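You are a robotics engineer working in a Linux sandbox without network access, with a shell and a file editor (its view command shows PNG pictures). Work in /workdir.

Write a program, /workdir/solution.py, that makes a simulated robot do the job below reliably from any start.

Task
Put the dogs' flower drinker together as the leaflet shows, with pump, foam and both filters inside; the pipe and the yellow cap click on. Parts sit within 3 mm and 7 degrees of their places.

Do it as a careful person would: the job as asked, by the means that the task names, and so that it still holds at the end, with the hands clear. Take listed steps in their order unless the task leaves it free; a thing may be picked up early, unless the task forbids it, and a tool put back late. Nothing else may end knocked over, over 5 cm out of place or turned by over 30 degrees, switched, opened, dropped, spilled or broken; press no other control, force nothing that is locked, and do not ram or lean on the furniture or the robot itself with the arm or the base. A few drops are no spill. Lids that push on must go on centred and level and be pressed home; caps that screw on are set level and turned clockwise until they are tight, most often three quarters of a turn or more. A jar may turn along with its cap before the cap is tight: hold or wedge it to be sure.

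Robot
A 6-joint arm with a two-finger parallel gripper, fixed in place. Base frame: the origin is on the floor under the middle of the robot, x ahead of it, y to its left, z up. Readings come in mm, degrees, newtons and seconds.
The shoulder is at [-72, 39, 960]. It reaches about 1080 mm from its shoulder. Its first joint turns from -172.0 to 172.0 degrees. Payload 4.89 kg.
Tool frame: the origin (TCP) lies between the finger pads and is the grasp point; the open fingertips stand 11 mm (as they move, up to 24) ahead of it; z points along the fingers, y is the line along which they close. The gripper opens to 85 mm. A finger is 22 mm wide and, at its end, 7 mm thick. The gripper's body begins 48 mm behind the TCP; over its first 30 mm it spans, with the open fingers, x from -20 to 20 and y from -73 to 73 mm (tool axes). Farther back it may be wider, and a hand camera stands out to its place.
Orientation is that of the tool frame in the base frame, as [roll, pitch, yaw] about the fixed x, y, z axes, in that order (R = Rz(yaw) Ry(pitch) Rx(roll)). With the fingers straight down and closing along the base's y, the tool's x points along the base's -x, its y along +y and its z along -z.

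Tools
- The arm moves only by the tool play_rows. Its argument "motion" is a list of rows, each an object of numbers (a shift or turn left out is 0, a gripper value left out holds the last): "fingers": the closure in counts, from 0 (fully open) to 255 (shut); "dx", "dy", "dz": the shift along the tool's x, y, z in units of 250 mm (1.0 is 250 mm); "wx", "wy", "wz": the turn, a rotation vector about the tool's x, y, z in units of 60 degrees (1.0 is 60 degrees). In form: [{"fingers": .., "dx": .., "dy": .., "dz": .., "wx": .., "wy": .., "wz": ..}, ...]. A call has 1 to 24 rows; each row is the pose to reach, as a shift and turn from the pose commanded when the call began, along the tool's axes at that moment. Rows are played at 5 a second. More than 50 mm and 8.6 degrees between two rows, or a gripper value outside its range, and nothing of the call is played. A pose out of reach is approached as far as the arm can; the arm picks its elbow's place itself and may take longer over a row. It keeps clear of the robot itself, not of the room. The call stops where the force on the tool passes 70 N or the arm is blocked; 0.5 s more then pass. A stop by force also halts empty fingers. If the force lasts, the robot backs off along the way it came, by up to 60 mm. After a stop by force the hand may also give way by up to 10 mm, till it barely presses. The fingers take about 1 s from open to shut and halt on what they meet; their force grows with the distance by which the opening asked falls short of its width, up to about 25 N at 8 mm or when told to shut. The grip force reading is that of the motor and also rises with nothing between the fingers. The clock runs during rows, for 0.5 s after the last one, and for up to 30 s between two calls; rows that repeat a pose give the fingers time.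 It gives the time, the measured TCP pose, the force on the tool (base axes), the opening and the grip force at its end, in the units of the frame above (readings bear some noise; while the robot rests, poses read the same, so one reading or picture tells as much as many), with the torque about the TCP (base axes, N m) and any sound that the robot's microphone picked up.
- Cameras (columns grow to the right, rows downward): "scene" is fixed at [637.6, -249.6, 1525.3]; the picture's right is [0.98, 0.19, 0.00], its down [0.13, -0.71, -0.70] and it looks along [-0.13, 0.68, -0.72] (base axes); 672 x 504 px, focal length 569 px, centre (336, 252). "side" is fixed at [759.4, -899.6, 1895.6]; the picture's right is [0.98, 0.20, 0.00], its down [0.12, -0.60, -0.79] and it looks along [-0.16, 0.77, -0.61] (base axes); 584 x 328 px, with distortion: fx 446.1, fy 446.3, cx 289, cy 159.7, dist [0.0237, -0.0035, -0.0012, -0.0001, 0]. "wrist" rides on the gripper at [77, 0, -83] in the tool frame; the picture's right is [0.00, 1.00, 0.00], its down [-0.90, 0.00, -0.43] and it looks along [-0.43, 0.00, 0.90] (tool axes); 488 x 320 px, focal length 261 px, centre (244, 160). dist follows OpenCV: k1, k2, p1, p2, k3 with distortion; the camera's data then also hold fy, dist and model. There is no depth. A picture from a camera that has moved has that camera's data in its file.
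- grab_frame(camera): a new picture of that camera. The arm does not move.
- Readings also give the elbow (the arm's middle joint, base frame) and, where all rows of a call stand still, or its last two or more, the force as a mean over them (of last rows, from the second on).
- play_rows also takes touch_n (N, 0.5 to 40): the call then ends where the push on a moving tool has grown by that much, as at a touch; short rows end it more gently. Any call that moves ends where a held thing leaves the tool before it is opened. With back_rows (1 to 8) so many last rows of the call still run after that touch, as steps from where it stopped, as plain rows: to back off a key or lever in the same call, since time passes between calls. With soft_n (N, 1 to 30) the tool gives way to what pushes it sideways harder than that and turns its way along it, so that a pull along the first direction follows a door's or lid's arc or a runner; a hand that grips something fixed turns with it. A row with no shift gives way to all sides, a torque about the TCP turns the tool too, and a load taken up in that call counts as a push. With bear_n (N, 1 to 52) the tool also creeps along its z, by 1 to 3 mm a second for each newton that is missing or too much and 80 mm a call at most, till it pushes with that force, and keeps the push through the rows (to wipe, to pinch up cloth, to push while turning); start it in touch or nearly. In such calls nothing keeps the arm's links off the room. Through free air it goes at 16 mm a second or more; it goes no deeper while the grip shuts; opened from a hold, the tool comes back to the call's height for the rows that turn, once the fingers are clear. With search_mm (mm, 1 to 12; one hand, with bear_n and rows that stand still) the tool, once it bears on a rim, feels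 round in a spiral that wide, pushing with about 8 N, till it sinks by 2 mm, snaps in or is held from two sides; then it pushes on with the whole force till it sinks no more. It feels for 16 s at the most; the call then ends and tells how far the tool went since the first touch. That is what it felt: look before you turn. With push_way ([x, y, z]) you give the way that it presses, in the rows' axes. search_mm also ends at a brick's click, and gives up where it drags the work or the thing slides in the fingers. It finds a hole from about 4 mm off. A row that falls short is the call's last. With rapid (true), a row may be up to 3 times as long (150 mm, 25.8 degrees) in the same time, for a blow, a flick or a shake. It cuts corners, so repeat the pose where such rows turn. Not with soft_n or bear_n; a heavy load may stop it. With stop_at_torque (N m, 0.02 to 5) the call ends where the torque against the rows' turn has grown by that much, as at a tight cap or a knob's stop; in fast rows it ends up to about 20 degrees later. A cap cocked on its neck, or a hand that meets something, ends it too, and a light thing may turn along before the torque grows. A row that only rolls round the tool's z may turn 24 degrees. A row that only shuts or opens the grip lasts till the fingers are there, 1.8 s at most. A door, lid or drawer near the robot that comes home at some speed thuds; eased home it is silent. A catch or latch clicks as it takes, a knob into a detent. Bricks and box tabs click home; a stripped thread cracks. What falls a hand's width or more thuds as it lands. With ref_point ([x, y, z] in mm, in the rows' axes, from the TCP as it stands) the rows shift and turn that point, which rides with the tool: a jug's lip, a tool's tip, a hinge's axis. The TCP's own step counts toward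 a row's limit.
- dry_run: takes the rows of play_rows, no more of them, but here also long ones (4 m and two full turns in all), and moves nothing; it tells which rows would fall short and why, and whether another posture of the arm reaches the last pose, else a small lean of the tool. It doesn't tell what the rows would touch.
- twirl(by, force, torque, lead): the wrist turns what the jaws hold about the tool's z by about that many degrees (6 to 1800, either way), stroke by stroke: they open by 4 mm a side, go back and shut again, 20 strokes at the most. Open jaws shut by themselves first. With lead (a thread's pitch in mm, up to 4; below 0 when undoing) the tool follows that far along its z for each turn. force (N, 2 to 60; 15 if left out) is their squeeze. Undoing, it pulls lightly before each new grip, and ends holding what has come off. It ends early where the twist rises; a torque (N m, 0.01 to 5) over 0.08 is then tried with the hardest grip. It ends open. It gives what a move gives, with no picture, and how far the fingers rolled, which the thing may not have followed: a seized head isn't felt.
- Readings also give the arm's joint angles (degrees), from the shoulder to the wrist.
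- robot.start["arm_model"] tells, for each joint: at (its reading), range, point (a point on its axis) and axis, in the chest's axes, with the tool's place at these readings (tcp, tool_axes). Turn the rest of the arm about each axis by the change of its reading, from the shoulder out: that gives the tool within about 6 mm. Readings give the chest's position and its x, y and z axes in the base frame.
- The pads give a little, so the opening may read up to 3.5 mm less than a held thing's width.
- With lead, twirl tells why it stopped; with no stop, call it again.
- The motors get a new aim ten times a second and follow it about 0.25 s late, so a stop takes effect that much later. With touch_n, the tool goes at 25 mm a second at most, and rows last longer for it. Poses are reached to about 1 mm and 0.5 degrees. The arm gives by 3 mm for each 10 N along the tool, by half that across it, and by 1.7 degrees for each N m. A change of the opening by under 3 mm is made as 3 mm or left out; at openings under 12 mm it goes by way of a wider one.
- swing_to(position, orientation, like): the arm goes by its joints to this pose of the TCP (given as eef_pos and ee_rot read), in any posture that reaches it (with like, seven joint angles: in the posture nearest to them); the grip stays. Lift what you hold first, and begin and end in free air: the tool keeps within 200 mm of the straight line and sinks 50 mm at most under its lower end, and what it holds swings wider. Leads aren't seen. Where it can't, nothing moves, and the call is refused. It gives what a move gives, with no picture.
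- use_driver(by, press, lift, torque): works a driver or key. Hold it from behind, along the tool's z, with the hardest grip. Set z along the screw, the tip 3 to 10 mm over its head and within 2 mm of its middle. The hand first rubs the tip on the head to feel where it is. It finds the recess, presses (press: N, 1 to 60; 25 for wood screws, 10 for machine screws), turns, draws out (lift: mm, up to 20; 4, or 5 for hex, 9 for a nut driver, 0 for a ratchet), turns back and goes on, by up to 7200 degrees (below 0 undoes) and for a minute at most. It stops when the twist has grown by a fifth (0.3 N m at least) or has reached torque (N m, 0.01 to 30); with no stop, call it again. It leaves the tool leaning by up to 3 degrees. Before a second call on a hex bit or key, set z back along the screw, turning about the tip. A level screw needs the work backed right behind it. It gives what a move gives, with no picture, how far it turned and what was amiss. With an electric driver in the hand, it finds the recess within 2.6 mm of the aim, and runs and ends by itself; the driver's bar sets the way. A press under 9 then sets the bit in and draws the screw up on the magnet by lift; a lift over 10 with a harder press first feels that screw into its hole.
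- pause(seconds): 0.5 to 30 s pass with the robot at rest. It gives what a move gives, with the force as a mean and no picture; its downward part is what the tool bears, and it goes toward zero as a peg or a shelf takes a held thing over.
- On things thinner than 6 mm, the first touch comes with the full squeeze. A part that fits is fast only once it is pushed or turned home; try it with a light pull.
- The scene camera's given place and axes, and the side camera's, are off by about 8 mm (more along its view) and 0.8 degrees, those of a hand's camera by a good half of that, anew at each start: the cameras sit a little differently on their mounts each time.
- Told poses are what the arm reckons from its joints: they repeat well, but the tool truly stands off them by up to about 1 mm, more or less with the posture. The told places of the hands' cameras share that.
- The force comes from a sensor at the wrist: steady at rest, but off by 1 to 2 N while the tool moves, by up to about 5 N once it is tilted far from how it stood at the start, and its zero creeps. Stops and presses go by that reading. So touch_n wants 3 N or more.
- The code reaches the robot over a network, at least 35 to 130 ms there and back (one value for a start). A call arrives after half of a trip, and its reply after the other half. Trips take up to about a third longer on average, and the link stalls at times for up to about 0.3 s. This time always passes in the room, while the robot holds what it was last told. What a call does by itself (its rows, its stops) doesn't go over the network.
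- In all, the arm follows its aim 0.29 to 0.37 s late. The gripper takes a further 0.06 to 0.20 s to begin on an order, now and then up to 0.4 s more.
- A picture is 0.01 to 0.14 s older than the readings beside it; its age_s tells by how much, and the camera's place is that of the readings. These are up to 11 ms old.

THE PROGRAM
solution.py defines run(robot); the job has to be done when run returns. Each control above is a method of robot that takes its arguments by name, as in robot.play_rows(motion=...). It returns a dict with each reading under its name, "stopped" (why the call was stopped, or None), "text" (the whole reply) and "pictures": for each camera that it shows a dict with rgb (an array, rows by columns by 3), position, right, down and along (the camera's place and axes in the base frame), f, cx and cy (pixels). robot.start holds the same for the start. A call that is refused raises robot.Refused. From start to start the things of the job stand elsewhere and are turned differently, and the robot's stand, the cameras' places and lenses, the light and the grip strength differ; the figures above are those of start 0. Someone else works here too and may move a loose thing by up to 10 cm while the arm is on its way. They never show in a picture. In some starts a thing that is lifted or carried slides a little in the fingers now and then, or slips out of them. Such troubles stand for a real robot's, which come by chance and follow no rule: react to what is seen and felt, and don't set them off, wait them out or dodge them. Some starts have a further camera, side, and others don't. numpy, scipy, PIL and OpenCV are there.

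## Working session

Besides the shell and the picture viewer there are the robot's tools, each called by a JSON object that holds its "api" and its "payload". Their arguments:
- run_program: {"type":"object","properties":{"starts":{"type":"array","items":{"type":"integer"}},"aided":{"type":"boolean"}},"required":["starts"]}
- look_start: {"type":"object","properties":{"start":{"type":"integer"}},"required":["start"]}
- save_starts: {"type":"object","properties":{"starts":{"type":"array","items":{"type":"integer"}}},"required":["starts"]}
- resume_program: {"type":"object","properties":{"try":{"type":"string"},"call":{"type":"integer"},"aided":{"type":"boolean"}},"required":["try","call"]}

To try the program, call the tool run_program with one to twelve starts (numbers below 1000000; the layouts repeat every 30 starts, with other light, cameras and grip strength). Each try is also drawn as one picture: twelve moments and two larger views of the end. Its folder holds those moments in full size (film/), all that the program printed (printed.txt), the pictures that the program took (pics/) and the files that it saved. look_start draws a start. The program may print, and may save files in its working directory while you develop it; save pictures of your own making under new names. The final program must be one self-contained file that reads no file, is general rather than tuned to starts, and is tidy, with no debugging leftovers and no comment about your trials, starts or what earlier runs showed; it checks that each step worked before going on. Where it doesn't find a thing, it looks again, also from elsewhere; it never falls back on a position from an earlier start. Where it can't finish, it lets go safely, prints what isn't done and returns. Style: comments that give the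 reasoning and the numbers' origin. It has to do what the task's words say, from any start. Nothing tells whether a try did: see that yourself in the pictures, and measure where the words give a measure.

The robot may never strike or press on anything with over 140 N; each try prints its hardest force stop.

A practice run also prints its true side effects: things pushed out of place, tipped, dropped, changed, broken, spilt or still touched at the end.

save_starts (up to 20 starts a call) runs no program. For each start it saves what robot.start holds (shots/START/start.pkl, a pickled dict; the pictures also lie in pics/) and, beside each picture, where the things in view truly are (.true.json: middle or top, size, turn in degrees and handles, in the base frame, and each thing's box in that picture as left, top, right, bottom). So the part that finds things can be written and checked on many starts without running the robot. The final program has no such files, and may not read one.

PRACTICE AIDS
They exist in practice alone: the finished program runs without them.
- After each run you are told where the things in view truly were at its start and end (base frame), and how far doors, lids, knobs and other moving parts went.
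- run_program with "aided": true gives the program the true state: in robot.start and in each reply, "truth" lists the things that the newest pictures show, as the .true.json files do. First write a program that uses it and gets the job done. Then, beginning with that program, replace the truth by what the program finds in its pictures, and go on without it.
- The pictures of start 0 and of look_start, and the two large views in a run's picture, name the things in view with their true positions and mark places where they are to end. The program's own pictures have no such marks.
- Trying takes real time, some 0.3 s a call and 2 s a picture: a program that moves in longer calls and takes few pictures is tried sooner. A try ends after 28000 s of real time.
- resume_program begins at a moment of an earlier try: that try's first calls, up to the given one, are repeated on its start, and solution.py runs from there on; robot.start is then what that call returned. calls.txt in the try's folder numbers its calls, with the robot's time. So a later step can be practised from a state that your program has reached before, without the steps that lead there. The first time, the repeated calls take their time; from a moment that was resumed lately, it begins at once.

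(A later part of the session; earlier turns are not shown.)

{"api": "run_program", "payload": {"starts": [29,16], "aided": true}}

```text
start 29: the program ran to its end; ended at 342 s after 193 calls; force stops 0; side effects: none; picture: runs/011_start29/film.png
truly, at the start (base frame, mm): drinker basin middle [537.0, 262.0, 771.0], turned 151.0 degrees; drinker pump middle [254.0, 470.0, 764.0], turned 101.0 degrees; filter foam middle [303.0, 373.0, 759.0], turned 144.0 degrees; filter pan middle [386.0, 534.0, 760.0], turned 158.0 degrees; charcoal filter middle [653.0, 123.0, 751.0], turned 37.0 degrees; charcoal filter middle [690.0, 74.0, 751.0], turned -50.0 degrees; drinking deck middle [818.0, 128.0, 755.0], turned -49.0 degrees; daisy ring middle [736.0, -53.0, 751.0], turned 14.0 degrees; riser pipe middle [392.0, 378.0, 753.0], turned -23.0 degrees; spout cap middle [743.0, 51.0, 752.0], turned 140.0 degrees; drinker leaflet middle [786.0, 520.0, 873.0], turned -44.0 degrees; drinker parts tray middle [368.0, 476.0, 748.0], turned -41.0 degrees
truly, at the end (base frame, mm): drinker basin middle [538.0, 262.0, 771.0], turned 151.0 degrees; drinker pump middle [545.0, 258.0, 768.0], turned 151.0 degrees; filter foam middle [589.0, 235.0, 763.0], turned -29.0 degrees; filter pan middle [538.0, 262.0, 810.0], turned 151.0 degrees; charcoal filter middle [582.0, 239.0, 806.0], turned -29.0 degrees; charcoal filter middle [495.0, 286.0, 806.0], turned -29.0 degrees; drinking deck middle [818.0, 128.0, 755.0], turned -49.0 degrees; daisy ring middle [736.0, -53.0, 751.0], turned 14.0 degrees; riser pipe middle [538.0, 262.0, 818.0], turned -130.0 degrees; spout cap middle [743.0, 51.0, 752.0], turned 140.0 degrees; drinker parts tray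 middle [368.0, 476.0, 748.0], turned -41.0 degrees; drinker parts tray middle [762.0, 78.0, 746.0], turned -49.0 degrees; drinker leaflet middle [786.0, 520.0, 873.0], turned -44.0 degrees
[138] The filter does not sit right.
[145] At the filter: the fingers missed the filter.
[156] At the filter: the fingers missed the filter.
[167] At the filter: the fingers missed the filter.
[178] At the filter: the fingers missed the filter.
[189] At the filter: the fingers missed the filter.
[193] Traceback (most recent call last):
  File "solution.py", line 1320, in run
    try: _run(_R)
         ~~~~^^^^
  File "solution.py", line 1273, in run
    fitter.install(part)
    ~~~~~~~~~~~~~~^^^^^^
  File "solution.py", line 1253, in install
    raise Failed(f"the {part.shape.name} could not be fitted")
<run_path>.Failed: the filter could not be fitted

[193] cpu 23 calls 193

start 16: the program ran to its end; ended at 353 s after 194 calls; force stops 0; side effects: none; picture: runs/011_start16/film.png
truly, at the start (base frame, mm): drinker basin middle [605.0, 431.0, 771.0], turned 18.0 degrees; drinker pump middle [279.0, 603.0, 764.0], turned 2.0 degrees; filter foam middle [376.0, 587.0, 759.0], turned 79.0 degrees; filter pan middle [420.0, 722.0, 760.0], turned -32.0 degrees; charcoal filter middle [716.0, 294.0, 751.0], turned -55.0 degrees; charcoal filter middle [730.0, 215.0, 751.0], turned -54.0 degrees; drinking deck middle [885.0, 299.0, 755.0], turned -54.0 degrees; daisy ring middle [832.0, 168.0, 751.0], turned -54.0 degrees; riser pipe middle [430.0, 516.0, 753.0], turned 49.0 degrees; spout cap middle [809.0, 249.0, 752.0], turned 31.0 degrees
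truly, at the end (base frame, mm): drinker basin middle [605.0, 431.0, 771.0], turned 18.0 degrees; drinker pump middle [597.0, 428.0, 768.0], turned 18.0 degrees; filter foam middle [550.0, 413.0, 763.0], turned 17.0 degrees; filter pan middle [605.0, 431.0, 810.0], turned 18.0 degrees; charcoal filter middle [556.0, 416.0, 806.0], turned 18.0 degrees; charcoal filter middle [652.0, 447.0, 806.0], turned 18.0 degrees; drinking deck middle [885.0, 299.0, 755.0], turned -54.0 degrees; daisy ring middle [832.0, 168.0, 751.0], turned -54.0 degrees; riser pipe middle [605.0, 431.0, 818.0], turned -173.0 degrees; spout cap middle [809.0, 249.0, 752.0], turned 31.0 degrees; drinker parts tray middle [825.0, 255.0, 746.0], turned -54.0 degrees; drinker leaflet middle [859.0, 641.0, 873.0], turned -45.0 degrees; drinker parts tray middle [388.0, 671.0, 748.0], turned -32.0 degrees
[25] At the foam: a move was stopped in row 3: the held thing left the tool; the commanded pose is now the measured one.
[139] The filter does not sit right.
[146] At the filter: the fingers missed the filter.
[157] At the filter: the fingers missed the filter.
[168] At the filter: the fingers missed the filter.
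[179] At the filter: the fingers missed the filter.
[190] At the filter: the fingers missed the filter.
[194] Traceback (most recent call last):
  File "solution.py", line 1320, in run
    try: _run(_R)
         ~~~~^^^^
  File "solution.py", line 1273, in run
    fitter.install(part)
    ~~~~~~~~~~~~~~^^^^^^
  File "solution.py", line 1253, in install
    raise Failed(f"the {part.shape.name} could not be fitted")
<run_path>.Failed: the filter could not be fitted

[194] cpu 21 calls 194
```

```bash
cd /workdir; for d in runs/011*; do echo $d; grep -v 'survey\|tray\|calibrate ' $d/debug.txt | cut -c1-200; done
```

```text
runs/011_start16
[1] leaflet  m0.92 s0.92 c1.00 v0.98
[13] calibrated basin m0.96 s0.96 c0.72 v1.00 at [604.  431.7 770.5] err [-1.   0.7 -0.5] tilt 0/0 [np.float64(0.91), np.float64(0.98), np.float64(0.96), np.float64(0.94), np.float64(0.98), np.float64
[19] close foam m1.00 s1.00 c1.00 v1.00 at [374.2 587.3 760.8] err [-1.8  0.3  1.8] tilt 0/1
[21] settle foam m1.00 s1.00 c0.77 v1.00 at [374.9 587.7 758.5] err [-1.1  0.7 -0.5] tilt 0/0 free 0.99 [ 0.1  0.   1.2  0.1 -0.2  0. ] True
[24] >> stopped in row 2: the held thing left the tool; the commanded pose is now the measured one | None
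[24] grip foam 33.2 [78.9  0.  -0. ] [ 0.6  0.1 -0.5]
[25] >> stopped in row 3: the held thing left the tool; the commanded pose is now the measured one | None
[25] !! At the foam: a move was stopped in row 3: the held thing left the tool; the commanded pose is now the measured one.
[31] follow basin m0.88 s0.88 c0.77 v0.97 at [603.9 431.9 770.5] err [-1.1  0.9 -0.5] tilt 0/0 [-0.1  0.3  0.  -0.  -0.  -0. ]
[33] close foam m1.00 s1.00 c1.00 v1.00 at [374.2 587.2 760.7] err [-0.8  1.2  1.7] tilt 0/1
[35] settle foam m0.94 s0.94 c0.73 v1.00 at [374.8 587.3 758.5] err [-0.2  1.3 -0.5] tilt 0/0 free 0.96 [ 0.4 -0.1  0.8 -0.2 -1.4  0. ] True
[38] grip foam 31.5 [78.3  0.  -0. ] [-0.1  0.1  0.2]
[41] held slid foam m0.89 s0.89 c0.92 v0.86 at [546.8 415.  838.4] err [-1.2  1.   1.4] tilt 0/0 [ 1.6  1.3 -1.4 -0.1 -0.1  0.4]
[41] held firm foam m0.84 s0.84 c0.92 v0.86 at [547.5 415.1 837.4] err [-0.5  1.1  0.4] tilt 0/0 [ 0.9  1.3 -0.5 -0.  -0.   0.1]
[41] follow basin m0.61 s0.87 c0.92 v0.35 at [604.5 431.8 770.5] err [-0.5  0.8 -0.5] tilt 0/0 [ 0.6 -0.4  0.   0.   0.   0.1]
[43] down foam None [ 0.8 -0.3 -1.3  0.  -0.1  0.1] 5.0 
[48] follow basin m0.82 s0.82 c0.70 v0.66 at [604.4 431.8 770.5] err [-0.6  0.8 -0.5] tilt 0/0 [-0.1  0.1  0.   0.  -0.   0. ]
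[48] seated foam m0.98 s0.98 c0.99 v1.00 at [548.8 413.9 764.2] err [-1.2  0.9  1.2] tilt 0/2 [-1.2 -0.4  1.8 -0.   2.1 -0.5]
[50] close pump m0.88 s0.88 c0.99 v1.00 at [278.  603.3 760.2] err [-1.   0.3 -3.8] tilt 0/0
[52] settle pump m0.87 s0.87 c0.73 v1.00 at [278.2 603.5 758.5] err [-0.8  0.5 -5.5] tilt 0/0 free 0.87 [ 0.1 -0.1  0.7 -0.2 -0.5 -0. ] True
[55] grip pump 36.0 [ 1.9  0.  -0. ] [-0.1 -0.1  0.2]
[58] held slid pump m0.63 s0.84 c0.52 v0.84 at [597.  431.1 838.9] err [-1.   1.1 -4.1] tilt 0/0 [-0.2  1.3 -1.4  0.  -0.1  0.5]
[58] held firm pump m0.59 s0.79 c0.52 v0.83 at [597.5 431.3 838.3] err [-0.5  1.3 -4.7] tilt 0/0 [-0.8  1.3 -0.9 -0.1 -0.1  0.1]
[58] follow basin m0.79 s0.79 c0.86 v0.65 at [604.  431.8 770.5] err [-1.   0.8 -0.5] tilt 0/0 [-0.4  0.1  0.  -0.  -0.  -0. ]
[60] down pump  the force on the tool changed b [ 0.4  0.7  1.1 -0.  -0.1 -0.1] 1.0 
[65] follow basin m0.81 s0.81 c0.84 v0.68 at [604.1 431.7 770.5] err [-0.9  0.7 -0.5] tilt 0/0 [ 0.1 -0.1  0.  -0.  -0.  -0. ]
[65] seated pump m0.93 s0.93 c0.96 v1.00 at [595.7 429.5 763.6] err [-1.3  1.5 -4.4] tilt 0/0 [-0.8  0.4  1.1  0.3  0.3 -0.5]
[67] close pipe m0.91 s0.91 c0.90 v1.00 at [426.6 519.3 754.6] err [-0.4  1.3  2.6] tilt 93/93
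[69] settle pipe m0.88 s0.88 c0.90 v1.00 at [426.9 519.  752.3] err [-0.1  1.   0.3] tilt 93/93 free 0.87 [-1.1 -0.  -0.1 -0.  -1.4  0. ] True
[72] grip pipe 14.0 [ 47.6 -40.2  -0. ] [-0.3  0.5  0.6]
[75] held slid pipe m0.83 s0.83 c0.72 v0.79 at [602.  432.3 861.9] err [-2.   0.3 -0.1] tilt 1/2 [ 1.6  1.5 -1.   0.2 -1.7 -0.5]
[75] held firm pipe m0.79 s0.79 c0.78 v0.70 at [603.1 432.6 861.7] err [-0.9  0.6 -0.3] tilt 1/0 [ 0.7  1.1 -0.  -0.  -0.  -0. ]
[75] follow basin m0.85 s0.85 c0.86 v0.63 at [603.7 431.9 770.5] err [-1.3  0.9 -0.5] tilt 0/0 [-0.3  0.3 -0.   0.   0.   0.2]
[77] down pipe the force on the tool changed by [ 0.7  0.   1.5  0.  -0.3 -0.2] 1.0 
[78] >> None | snap
[80] push pipe [ 0.5 -0.5 -0.2 -0.2 -0.3  0.1] 3.1 snap
[85] follow basin m0.84 s0.84 c0.85 v0.75 at [603.9 432.  770.5] err [-1.1  1.  -0.5] tilt 0/0 [ 0.2 -0.  -0.   0.   0.  -0.2]
[85] seated pipe m0.76 s0.76 c0.95 v1.00 at [603.9 432.3 818. ] err [-1.1  1.3  0. ] tilt 0/0 [ 0.2  0.5  0.6  0.3 -0.1 -0. ]
[87] close pan m1.00 s1.00 c0.88 v0.97 at [418.8 722.5 760.5] err [-1.2  0.5  0.5] tilt 0/0
[89] settle pan m0.99 s0.99 c0.88 v0.99 at [418.8 722.7 760. ] err [-1.2  0.7 -0. ] tilt 0/0 free 1.00 [-0.  -0.   0.5 -0.1  0.  -0. ] True
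[92] grip pan 32.0 [57.8  0.   0. ] [-0.8  0.1 -0.1]
[95] held slid pan m0.93 s0.93 c0.87 v0.67 at [604.  431.5 894.4] err [-1.   0.5  0.4] tilt 0/0 [-0.4  0.6 -0.9 -0.1  0.1 -0. ]
[95] held firm pan m0.94 s0.94 c0.87 v0.67 at [604.  431.6 894.3] err [-1.   0.6  0.3] tilt 0/0 [-0.4  0.6 -0.8 -0.   0.1 -0. ]
[95] follow basin m0.30 s0.83 c1.00 v0.18 at [604.1 431.4 770.5] err [-0.9  0.4 -0.5] tilt 0/0 [ 0.  -0.5  0.   0.   0.  -0.3]
[97] down pan the force on the tool changed by [-0.4  0.8 57.  -0.1  0.1  0.1] -2.0 
[98] >> stopped in row 5: it sank and bears again, or is held from two sides; the commanded pose is now the measured one | None
[99] search pan [-0.1  0.3  1.1  0.1  0.   0.3] -1.3   89.9, -80.6]
elbow: [284.0, 123.1, 1298.9]
joints allow a turn about the tool's z of: [250.0, -90.0]
chest position: [0.1, -0.1, 960.0]
chest axes: [[1.0, 0.0, 0.0], [0.0, 1.0, 0.0], [0.0, 0.0, 1.0]]
[105] seated pan m0.97 s0.97 c0.87 v0.90 at [603.8 431.8 810.1] err [-1.2  0.8  0.1] tilt 0/0 [-0.2 -0.1  0.2  0.1 -0.1  0.3]
[107] close filter m0.93 s0.93 c1.00 v1.00 at [715.5 295.1 751.5] err [-0.5  1.1  0.5] tilt 0/1
[109] settle filter m0.92 s0.92 c0.98 v1.00 at [715.8 295.4 750.5] err [-0.2  1.4 -0.5] tilt 0/0 free 0.88 [-0.1 -0.1  0.1 -0.6  0.6  0. ] True
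[112] grip filter 50.0 [-54.7  -0.    0. ] [-0.2 -0.6  0.5]
[115] held slid filter m0.77 s0.77 c1.00 v0.82 at [556.3 417.7 885.1] err [-0.7  0.7  0.1] tilt 0/2 [-0.5  0.6 -0.6 -0.1 -2.  -0.1]
[115] held firm filter m0.94 s0.94 c0.97 v0.82 at [556.9 418.  885. ] err [-0.1  1.  -0. ] tilt 0/0 [-1.4  0.6 -0.4  0.  -0.   0.1]
[115] follow pan m1.00 s1.00 c0.92 v0.55 at [604.1 432.1 810. ] err [-0.9  1.1 -0. ] tilt 0/0 [ 0.2  0.1  0.  -0.  -0.   0.3]
[117] down filter  the force on the tool changed b [ 0.5 -0.1  8.5 -0.1 -0.1  0.1] 1.7 
[122] follow pan m0.97 s0.97 c0.74 v0.76 at [604.1 431.9 810. ] err [-0.9  0.9 -0. ] tilt 0/0 [-0.1 -0.2  0.  -0.  -0.   0. ]
[122] seated filter m0.98 s0.98 c1.00 v1.00 at [555.2 417.2 807.2] err [-0.8  1.2  1.2] tilt 0/0 [-0.8  1.   0.7  0.2 -0.   0. ]
[124] close filter m0.95 s0.95 c1.00 v1.00 at [729.4 216.4 751. ] err [-0.6  1.4 -0. ] tilt 0/1
[126] settle filter m0.96 s0.96 c1.00 v1.00 at [729.8 216.8 750.5] err [-0.2  1.8 -0.5] tilt 0/0 free 0.90 [ 0.1 -0.1 -0.2 -0.9 -0.5  0. ] True
[129] grip filter 50.0 [-54.   0.   0.] [-0.1  0.3 -0.5]
[132] held slid filter m0.92 s0.92 c0.97 v0.82 at [653.3 449.5 881.9] err [-0.7  1.5 -0.1] tilt 2/2 [-2.   1.1  2.3  0.1  1.8  0.1]
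[132] held firm filter m0.78 s0.78 c0.96 v0.82 at [651.4 449.  883.3] err [-2.6  1.   1.3] tilt 2/0 [ 0.1  1.2  0.8 -0.   0.1 -0. ]
[132] follow pan m0.96 s0.96 c0.70 v0.61 at [603.5 432.5 810. ] err [-1.5  1.5 -0. ] tilt 0/0 [-0.3  0.7  0.  -0.  -0.   0. ]
[134] down filter  the force on the tool changed b [-0.8  0.7  8.4  0.   0.1 -0.1] 1.4 
[139] follow pan m0.95 s0.96 c0.70 v0.82 at [603.5 432.4 810. ] err [-1.5  1.4 -0. ] tilt 0/0 [-0.  -0.1  0.   0.  -0.  -0. ]
[139] seated filter m0.71 s0.71 c1.00 v1.00 at [650.4 447.6 811.3] err [-1.6  0.6  5.3] tilt 0/1 [-1.1  0.2  4.9  0.   1.  -0. ]
[139] !! The filter does not sit right.
[141] close filter m1.00 s1.00 c0.99 v1.00 at [650.6 447.2 815.3] err [-1.4  0.2  9.3] tilt 0/0
[143] settle filter m0.96 s0.96 c0.98 v0.83 at [648.8 447.1 812.8] err [-3.2  0.1  6.8] tilt 0/1 free 0.71 [ 0.1 -0.  66.3 -0.1 -0.7  0. ] False
[146] grip filter 40.0 [17.7  0.7 -0.1] [-0.5  0.5  0.7]
[146] !! At the filter: the fingers missed the filter.
[150] follow pan m0.99 s0.99 c0.70 v0.92 at [604. 431. 810.] err [-1.  1. -0.] tilt 0/0 [ 0.1 -1.5 -0.   0.  -0.  -0.3]
[152] close filter m1.00 s1.00 c1.00 v1.00 at [651.  446.  815.4] err [-2.   1.   9.4] tilt 0/1
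[154] settle filter m0.92 s0.92 c0.95 v0.85 at [647.9 445.6 814.8] err [-5.1  0.6  8.8] tilt 0/2 free 0.85 [ 0.1  0.3 68.3  2.1 -1.  -0. ] False
[157] grip filter 40.0 [18.   1.   2.1] [ 0.3  0.2 -0.3]
[157] !! At the filter: the fingers missed the filter.
[161] follow pan m0.99 s0.99 c0.71 v0.94 at [604.  431.3 810. ] err [-1.   1.3 -0. ] tilt 0/0 [ 0.   0.3  0.  -0.  -0.   0. ]
[163] close filter m0.99 s0.99 c1.00 v1.00 at [650.8 446.1 815.5] err [-2.2  1.1  9.5] tilt 0/2
[165] settle filter m0.96 s0.96 c0.94 v0.85 at [648.6 445.6 814.1] err [-4.4  0.6  8.1] tilt 0/3 free 0.91 [ 0.2  0.3 67.6  2.3 -1.8  0. ] False
[168] grip filter 40.5 [18.   1.8  2.3] [ 0.2 -0.6  0.5]
[168] !! At the filter: the fingers missed the filter.
[172] follow pan m0.99 s0.99 c0.70 v0.94 at [604.1 431.1 810. ] err [-0.9  1.1 -0. ] tilt 0/0 [ 0.1 -0.3 -0.  -0.  -0.  -0.1]
[174] close filter m1.00 s1.00 c1.00 v1.00 at [650.9 446.1 815.5] err [-1.1  0.1  9.5] tilt 0/2
[176] settle filter m0.92 s0.92 c0.92 v0.86 at [647.6 445.1 815. ] err [-4.4 -0.9  9. ] tilt 0/2 free 0.85 [ 0.1  0.1 68.5  1.2 -1.1  0. ] False
[179] grip filter 40.5 [17.7  1.1  1.2] [ 0.  -0.1 -0.2]
[179] !! At the filter: the fingers missed the filter.
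[183] follow pan m0.99 s0.99 c0.72 v0.94 at [604.2 431.  810. ] err [-0.8  1.  -0. ] tilt 0/0 [ 0.1 -0.1  0.  -0.  -0.  -0. ]
[185] close filter m1.00 s1.00 c1.00 v1.00 at [651.3 446.  815.5] err [-0.7  0.   9.5] tilt 0/2
[187] settle filter m0.94 s0.94 c1.00 v0.83 at [648.8 445.7 813.6] err [-3.2 -0.3  7.6] tilt 0/2 free 0.84 [ 0.1  0.2 67.1  1.3 -1.1  0. ] False
[190] grip filter 40.5 [17.9  1.1  1.3] [ 0.5 -0.1  0.4]
[190] !! At the filter: the fingers missed the filter.
[194] follow pan m0.99 s0.99 c0.72 v0.92 at [603.9 431.8 810. ] err [-1.1  0.8 -0. ] tilt 0/0 [ 0.   0.9  0.  -0.  -0.   0.3]
[194] !! Traceback (most recent call last):
  File "solution.py", line 1320, in run
    try: _run(_R)
         ~~~~^^^^
  File "solution.py", line 1273, in run
    fitter.install(part)
    ~~~~~~~~~~~~~~^^^^^^
  File "solution.py", line 1253, in install
    raise Failed(f"the {part.shape.name} could not be fitted")
<run_path>.Failed: the filter could not be fitted

[194] !! cpu 21 calls 194
runs/011_start29
[1] leaflet  m0.89 s0.89 c1.00 v0.92
[13] calibrated basin m0.89 s0.92 c0.68 v1.00 at [538.3 261.7 770.7] err [ 1.3 -0.3 -0.3] tilt 0/0 [np.float64(0.93), np.float64(0.91), np.float64(0.93), np.float64(0.94), np.float64(0.91), np.float64
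[19] close foam m0.99 s0.99 c1.00 v1.00 at [303.6 372.9 761.2] err [ 0.6 -0.1  2.2] tilt 0/2
[21] settle foam m0.98 s0.98 c0.81 v1.00 at [303.6 373.6 758.7] err [ 0.6  0.6 -0.3] tilt 0/0 free 0.96 [-0.2 -0.4  1.5 -1.7  0.8 -0. ] True
[24] >> stopped in row 2: the held thing left the tool; the commanded pose is now the measured one | None
[24] grip foam 35.3 [144.4   0.   -0. ] [0.2 0.3 0.1]
[28] held slid foam m0.79 s0.79 c0.85 v0.74 at [589.5 234.  838.4] err [0.5 0.  1.4] tilt 0/0 [-0.8  0.4 -1.5 -0.3  0.1 -0. ]
[28] held firm foam m0.75 s0.75 c0.93 v0.74 at [590.1 233.5 837.6] err [ 1.1 -0.5  0.6] tilt 0/0 [-1.6  0.3 -0.7 -0.  -0.1  0. ]
[28] follow basin m0.89 s0.92 c0.68 v0.62 at [537.9 262.  770.7] err [ 0.9 -0.  -0.3] tilt 0/0 [ 0.5 -0.1  0.  -0.   0.   0.1]
[30] down foam  the force on the tool changed b [-0.5 -0.6 -1.5 -0.2  0.2 -0. ] 0.2 
[35] follow basin m0.92 s0.92 c0.72 v0.80 at [538.  262.2 770.7] err [ 1.   0.2 -0.3] tilt 0/0 [ 0.  -0.2  0.  -0.  -0.  -0.1]
[35] seated foam m0.89 s0.89 c0.89 v1.00 at [588.5 234.7 764.6] err [0.5 0.7 1.6] tilt 0/3 [ 1.2 -0.4  1.9 -0.  -3.5 -0. ]
[37] close pump m0.97 s0.97 c0.99 v1.00 at [254.4 470.2 760.4] err [ 0.4  0.2 -3.6] tilt 0/2
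[39] settle pump m0.98 s0.98 c0.73 v1.00 at [254.9 470.7 758.7] err [ 0.9  0.7 -5.3] tilt 0/0 free 0.97 [ 0.2  0.   0.9  0.1 -0.7 -0. ] True
[42] grip pump 36.0 [100.3   0.    0. ] [-0.4  0.6 -0.6]
[45] held slid pump m0.61 s0.77 c0.55 v0.84 at [546.7 258.5 837.9] err [ 0.7  0.5 -4.1] tilt 0/0 [ 1.3 -0.8 -1.2 -0.2 -0.4  0.2]
[45] held firm pump m0.64 s0.76 c0.59 v0.84 at [546.3 258.7 837.3] err [ 0.3  0.7 -4.7] tilt 0/0 [ 0.8 -0.7 -0.7 -0.  -0.2  0. ]
[45] follow basin m0.89 s0.89 c0.82 v0.61 at [538.  261.7 770.7] err [ 1.  -0.3 -0.3] tilt 0/0 [-0.2  0.4  0.   0.  -0.   0. ]
[47] down pump  the force on the tool changed b [ 0.3  0.1  0.9  0.  -0.2 -0.2] 0.7 
[52] follow basin m0.89 s0.89 c0.76 v0.71 at [538.2 261.8 770.7] err [ 1.2 -0.2 -0.3] tilt 0/0 [-0.2 -0.2  0.  -0.   0.   0. ]
[52] seated pump m0.94 s0.94 c0.93 v1.00 at [545.1 257.7 763.2] err [ 1.1 -0.3 -4.8] tilt 0/0 [ 0.1  0.2  0.5  0.  -0.5 -0.3]
[54] close pipe m0.94 s0.94 c0.90 v1.00 at [391.9 374.9 753.7] err [ 0.9 -0.1  1.7] tilt 93/92
[56] settle pipe m0.81 s0.81 c0.93 v1.00 at [391.7 374.6 752.5] err [ 0.7 -0.4  0.5] tilt 93/93 free 0.88 [-0.6  0.  -0.1  0.  -1.7 -0. ] True
[59] grip pipe 13.9 [-22.3 -40.2   0. ] [0.1 0.3 0.7]
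[63] held slid pipe m0.87 s0.87 c0.78 v0.83 at [537.9 261.3 860.4] err [-0.1 -0.7  0.4] tilt 1/1 [ 1.7 -0.7  0.3  0.2 -0.7 -0.1]
[63] held firm pipe m0.88 s0.88 c0.76 v0.83 at [537.9 261.3 860.4] err [-0.1 -0.7  0.4] tilt 1/0 [ 1.5 -0.8  0.3  0.   0.  -0. ]
[63] follow basin m0.78 s0.78 c0.95 v0.57 at [537.2 261.2 770.7] err [ 0.2 -0.8 -0.3] tilt 0/0 [ 0.6  1.  -0.   0.  -0.   0.1]
[65] down pipe the force on the tool changed by [ 0.5  0.1  1.5 -0.2 -0.3 -0.1] 3.6 
[66] >> None | snap
[67] push pipe [  0.4  -0.2 -12.1  -0.3  -0.5  -0.1] 6.1 snap
[72] follow basin m0.79 s0.79 c0.83 v0.76 at [537.8 261.8 770.7] err [ 0.8 -0.2 -0.3] tilt 0/0 [-0.2 -0.8  0.  -0.   0.  -0.1]
[72] seated pipe m0.77 s0.77 c0.95 v1.00 at [537.7 262.1 818.5] err [0.7 0.1 0.5] tilt 0/0 [ 0.2 -0.1  0.8  0.1 -0.   0. ]
[74] close pan m0.98 s0.98 c0.85 v0.94 at [387.1 534.6 760.9] err [1.1 0.6 0.9] tilt 0/0
[76] settle pan m0.98 s0.98 c0.87 v1.00 at [386.8 534.2 760.2] err [0.8 0.2 0.2] tilt 0/0 free 0.96 [ 0.   0.   0.3  0.  -0.   0. ] True
[79] grip pan 30.7 [52.4  0.   0. ] [-0.5  0.1 -0.4]
[82] held slid pan m1.00 s1.00 c0.80 v0.66 at [538.2 261.8 895.2] err [ 0.2 -0.2  0.2] tilt 0/0 [-0.2 -0.3 -0.8  0.1 -0.   0.1]
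[82] held firm pan m1.00 s1.00 c0.80 v0.66 at [538.2 261.8 895.1] err [ 0.2 -0.2  0.1] tilt 0/0 [-0.2 -0.3 -0.8  0.1  0.   0.1]
[82] follow basin m0.22 s0.92 c0.51 v0.17 at [538.2 261.4 770.7] err [ 1.2 -0.6 -0.3] tilt 0/0 [-0.5  0.2 -0.  -0.  -0.  -0. ]
[84] down pan the force on the tool changed by [-0.4  0.2 57.3  0.   0.  -0.1] -1.9 
[85] >> stopped in row 5: it sank and bears again, or is held from two sides; the commanded pose is now the measured one | None
[86] search pan [ 1.   0.8  0.3 -0.4  0.2  0.7] -1.3  , 90.4, -32.4]
elbow: [206.0, 45.0, 1357.1]
joints allow a turn about the tool's z of: [200.0, -140.0]
chest position: [0.0, 0.0, 960.0]
chest axes: [[1.0, 0.0, 0.0], [0.0, 1.0, 0.0], [0.0, 0.0, 1.0]]
[92] seated pan m0.95 s0.95 c0.94 v0.85 at [539.2 262.  810.3] err [ 1.2 -0.   0.3] tilt 0/0 [-1.2 -0.9  0.1 -0.3  0.   0.1]
[94] close filter m0.30 s0.32 c0.97 v0.46 at [249.  584.  750.7] err [-404.   461.    -0.3] tilt 0/0
[96] search filter m0.49 s0.49 c0.90 v1.00 at [149.6 433.1 752.1] err [-503.4  310.1    1.1] tilt 0/0
[98] close filter m0.40 s0.40 c0.98 v0.53 at [126.  322.5 749.8] err [-527.   199.5   -1.2] tilt 0/0
[100] search filter m0.57 s0.57 c0.81 v1.00 at [174.7 414.2 751.6] err [-478.3  291.2    0.6] tilt 0/0
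[102] close filter m0.46 s0.46 c0.98 v0.71 at [157.1 315.5 751.4] err [-495.9  192.5    0.4] tilt 0/0
[104] search filter m0.99 s0.99 c0.91 v1.00 at [655.8 121.4 747.7] err [ 2.8 -1.6 -3.3] tilt 0/0
[106] close filter m0.96 s0.96 c0.99 v1.00 at [654.3 123.4 749.8] err [ 1.3  0.4 -1.2] tilt 0/1
[108] settle filter m0.95 s0.95 c0.73 v1.00 at [654.3 123.2 750.7] err [ 1.3  0.2 -0.3] tilt 0/0 free 0.98 [-0.2  0.1 -0.2  0.7  1.8 -0. ] True
[111] grip filter 50.5 [36.5 -0.  -0. ] [-0.4  0.4 -0.1]
[114] held slid filter m0.90 s0.90 c1.00 v0.85 at [582.6 238.7 884.4] err [ 0.6 -0.3 -0.6] tilt 0/1 [-0.3  0.8 -0.3 -0.  -0.6 -0.2]
[114] held firm filter m0.89 s0.89 c1.00 v0.85 at [582.6 238.7 884.5] err [ 0.6 -0.3 -0.5] tilt 0/0 [-0.3  0.8 -0.3  0.  -0.1 -0. ]
[114] follow pan m0.99 s0.99 c0.93 v0.53 at [538.9 262.4 810.2] err [0.9 0.4 0.2] tilt 0/0 [-0.7 -1.  -0.  -0.   0.   0.1]
[116] down filter  the force on the tool changed b [-0.3  0.3  5.8  0.1 -0.1 -0.1] 0.9 
[121] follow pan m0.98 s0.98 c0.82 v0.91 at [539.1 262.5 810.2] err [1.1 0.5 0.2] tilt 0/0 [-0.1 -0.3  0.  -0.  -0.   0. ]
[121] seated filter m0.98 s0.98 c1.00 v1.00 at [581.8 238.  807.8] err [-0.2 -1.   1.8] tilt 0/2 [ 1.2  0.9  1.1 -0.3 -2.2 -0.2]
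[123] close filter m0.89 s0.89 c1.00 v1.00 at [690.7  74.3 750.6] err [ 0.7  0.3 -0.4] tilt 0/0
[125] settle filter m0.95 s0.95 c1.00 v1.00 at [690.5  74.3 750.7] err [ 0.5  0.3 -0.3] tilt 0/0 free 0.91 [ 0.1  0.  -0.3  0.2 -0.5 -0. ] True
[128] grip filter 49.9 [-50.3   0.    0. ] [ 0.3 -0.3  0.3]
[131] held slid filter m0.88 s0.88 c0.99 v0.83 at [496.1 287.  884.7] err [ 1.1 -0.  -0.3] tilt 0/0 [-1.3  0.7 -0.5 -0.  -0.3  0.2]
[131] held firm filter m0.87 s0.87 c0.99 v0.83 at [496.1 287.  884.6] err [ 1.1 -0.  -0.4] tilt 0/0 [-1.3  0.7 -0.4 -0.  -0.1  0.1]
[131] follow pan m0.88 s0.88 c0.96 v0.52 at [539.2 262.  810.2] err [1.2 0.  0.2] tilt 0/0 [-0.4  0.4  0.  -0.   0.   0. ]
[133] down filter  the force on the tool changed b [ 0.4 -0.   8.7  0.1 -0.1 -0.1] 0.7 
[138] follow pan m0.95 s0.95 c0.75 v0.79 at [539.7 261.9 810.2] err [ 1.7 -0.1  0.2] tilt 0/0 [-0.5 -0.1  0.   0.   0.  -0.1]
[138] seated filter m0.82 s0.82 c1.00 v1.00 at [494.8 286.6 812.2] err [-0.2  0.6  6.2] tilt 0/2 [ 1.4  0.   5.5 -0.2 -2.3  0.2]
[138] !! The filter does not sit right.
[140] close filter m0.98 s0.98 c0.94 v1.00 at [495.1 285.5 816.2] err [ 0.1 -0.5 10.2] tilt 0/1
[142] settle filter m0.93 s0.93 c0.98 v0.83 at [493.4 287.5 813.5] err [-1.6  1.5  7.5] tilt 0/1 free 0.63 [ 0.  -0.1 66.8 -0.7 -0.3  0. ] False
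[145] grip filter 40.0 [-28.4  -0.3   0.7] [ 1.3 -0.1 -0.3]
[145] !! At the filter: the fingers missed the filter.
[149] follow pan m0.99 s0.99 c0.73 v0.94 at [539.5 261.9 810.2] err [ 1.5 -0.1  0.2] tilt 0/0 [0.2 0.1 0.  0.  0.  0.1]
[151] close filter m0.97 s0.97 c0.95 v1.00 at [494.9 285.8 816.1] err [-0.1 -0.2 10.1] tilt 0/0
[153] settle filter m0.96 s0.96 c0.95 v0.85 at [492.4 287.6 815.2] err [-2.6  1.6  9.2] tilt 0/2 free 0.87 [-0.1 -0.3 68.5 -2.2  0.6  0. ] False
[156] grip filter 40.0 [-28.2   0.6   2.2] [ 0.2  0.  -0.2]
[156] !! At the filter: the fingers missed the filter.
[160] follow pan m0.99 s0.99 c0.75 v0.94 at [539.6 262.1 810.2] err [1.6 0.1 0.2] tilt 0/0 [-0.  -0.3  0.  -0.   0.   0. ]
[162] close filter m0.95 s0.95 c0.98 v1.00 at [495.  285.6 816. ] err [ 0.  -0.4 10. ] tilt 0/2
[164] settle filter m0.98 s0.98 c0.95 v0.85 at [492.7 287.6 814.2] err [-2.3  1.6  8.2] tilt 0/3 free 0.77 [-0.  -0.4 67.5 -3.5  0.2 -0. ] False
[167] grip filter 40.0 [-27.8   0.2   3.5] [-0.4  0.4 -0.2]
[167] !! At the filter: the fingers missed the filter.
[171] follow pan m0.99 s0.99 c0.78 v0.94 at [538.9 261.7 810.2] err [0.9 0.7 0.2] tilt 0/0 [ 0.4  0.8  0.  -0.   0.   0.4]
[173] close filter m0.95 s0.95 c0.98 v1.00 at [494.4 285.1 816.1] err [ 0.4  0.1 10.1] tilt 0/3
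[175] settle filter m0.96 s0.96 c0.94 v0.86 at [491.7 286.9 815. ] err [-2.3  1.9  9. ] tilt 0/5 free 0.80 [ 0.  -0.6 68.3 -4.5 -0.  -0. ] False
[178] grip filter 40.0 [-27.4  -0.    4.5] [0.5 0.1 0.3]
[178] !! At the filter: the fingers missed the filter.
[182] follow pan m0.98 s0.98 c0.78 v0.93 at [539.6 261.9 810.2] err [ 1.6 -0.1  0.2] tilt 0/0 [-0.5 -0.5  0.   0.   0.  -0.6]
[184] close filter m0.97 s0.97 c1.00 v1.00 at [495.2 285.9 815.5] err [ 0.2 -0.1  9.5] tilt 0/4
[186] settle filter m0.94 s0.94 c1.00 v0.86 at [495.1 284.7 815. ] err [ 0.1 -1.3  9. ] tilt 0/3 free 0.83 [-0.1 -0.4 68.3 -2.9  0.7  0. ] False
[189] grip filter 30.1 [ 60.8 -17.1  -0.8] [-0.2  0.3  0.8]
[189] !! At the filter: the fingers missed the filter.
[193] follow pan m0.99 s0.99 c0.79 v0.94 at [539.3 261.9 810.2] err [ 1.3 -0.1  0.2] tilt 0/0 [ 0.3  0.2 -0.   0.   0.   0. ]
[193] !! Traceback (most recent call last):
  File "solution.py", line 1320, in run
    try: _run(_R)
         ~~~~^^^^
  File "solution.py", line 1273, in run
    fitter.install(part)
    ~~~~~~~~~~~~~~^^^^^^
  File "solution.py", line 1253, in install
    raise Failed(f"the {part.shape.name} could not be fitted")
<run_path>.Failed: the filter could not be fitted

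[193] !! cpu 23 calls 193
```

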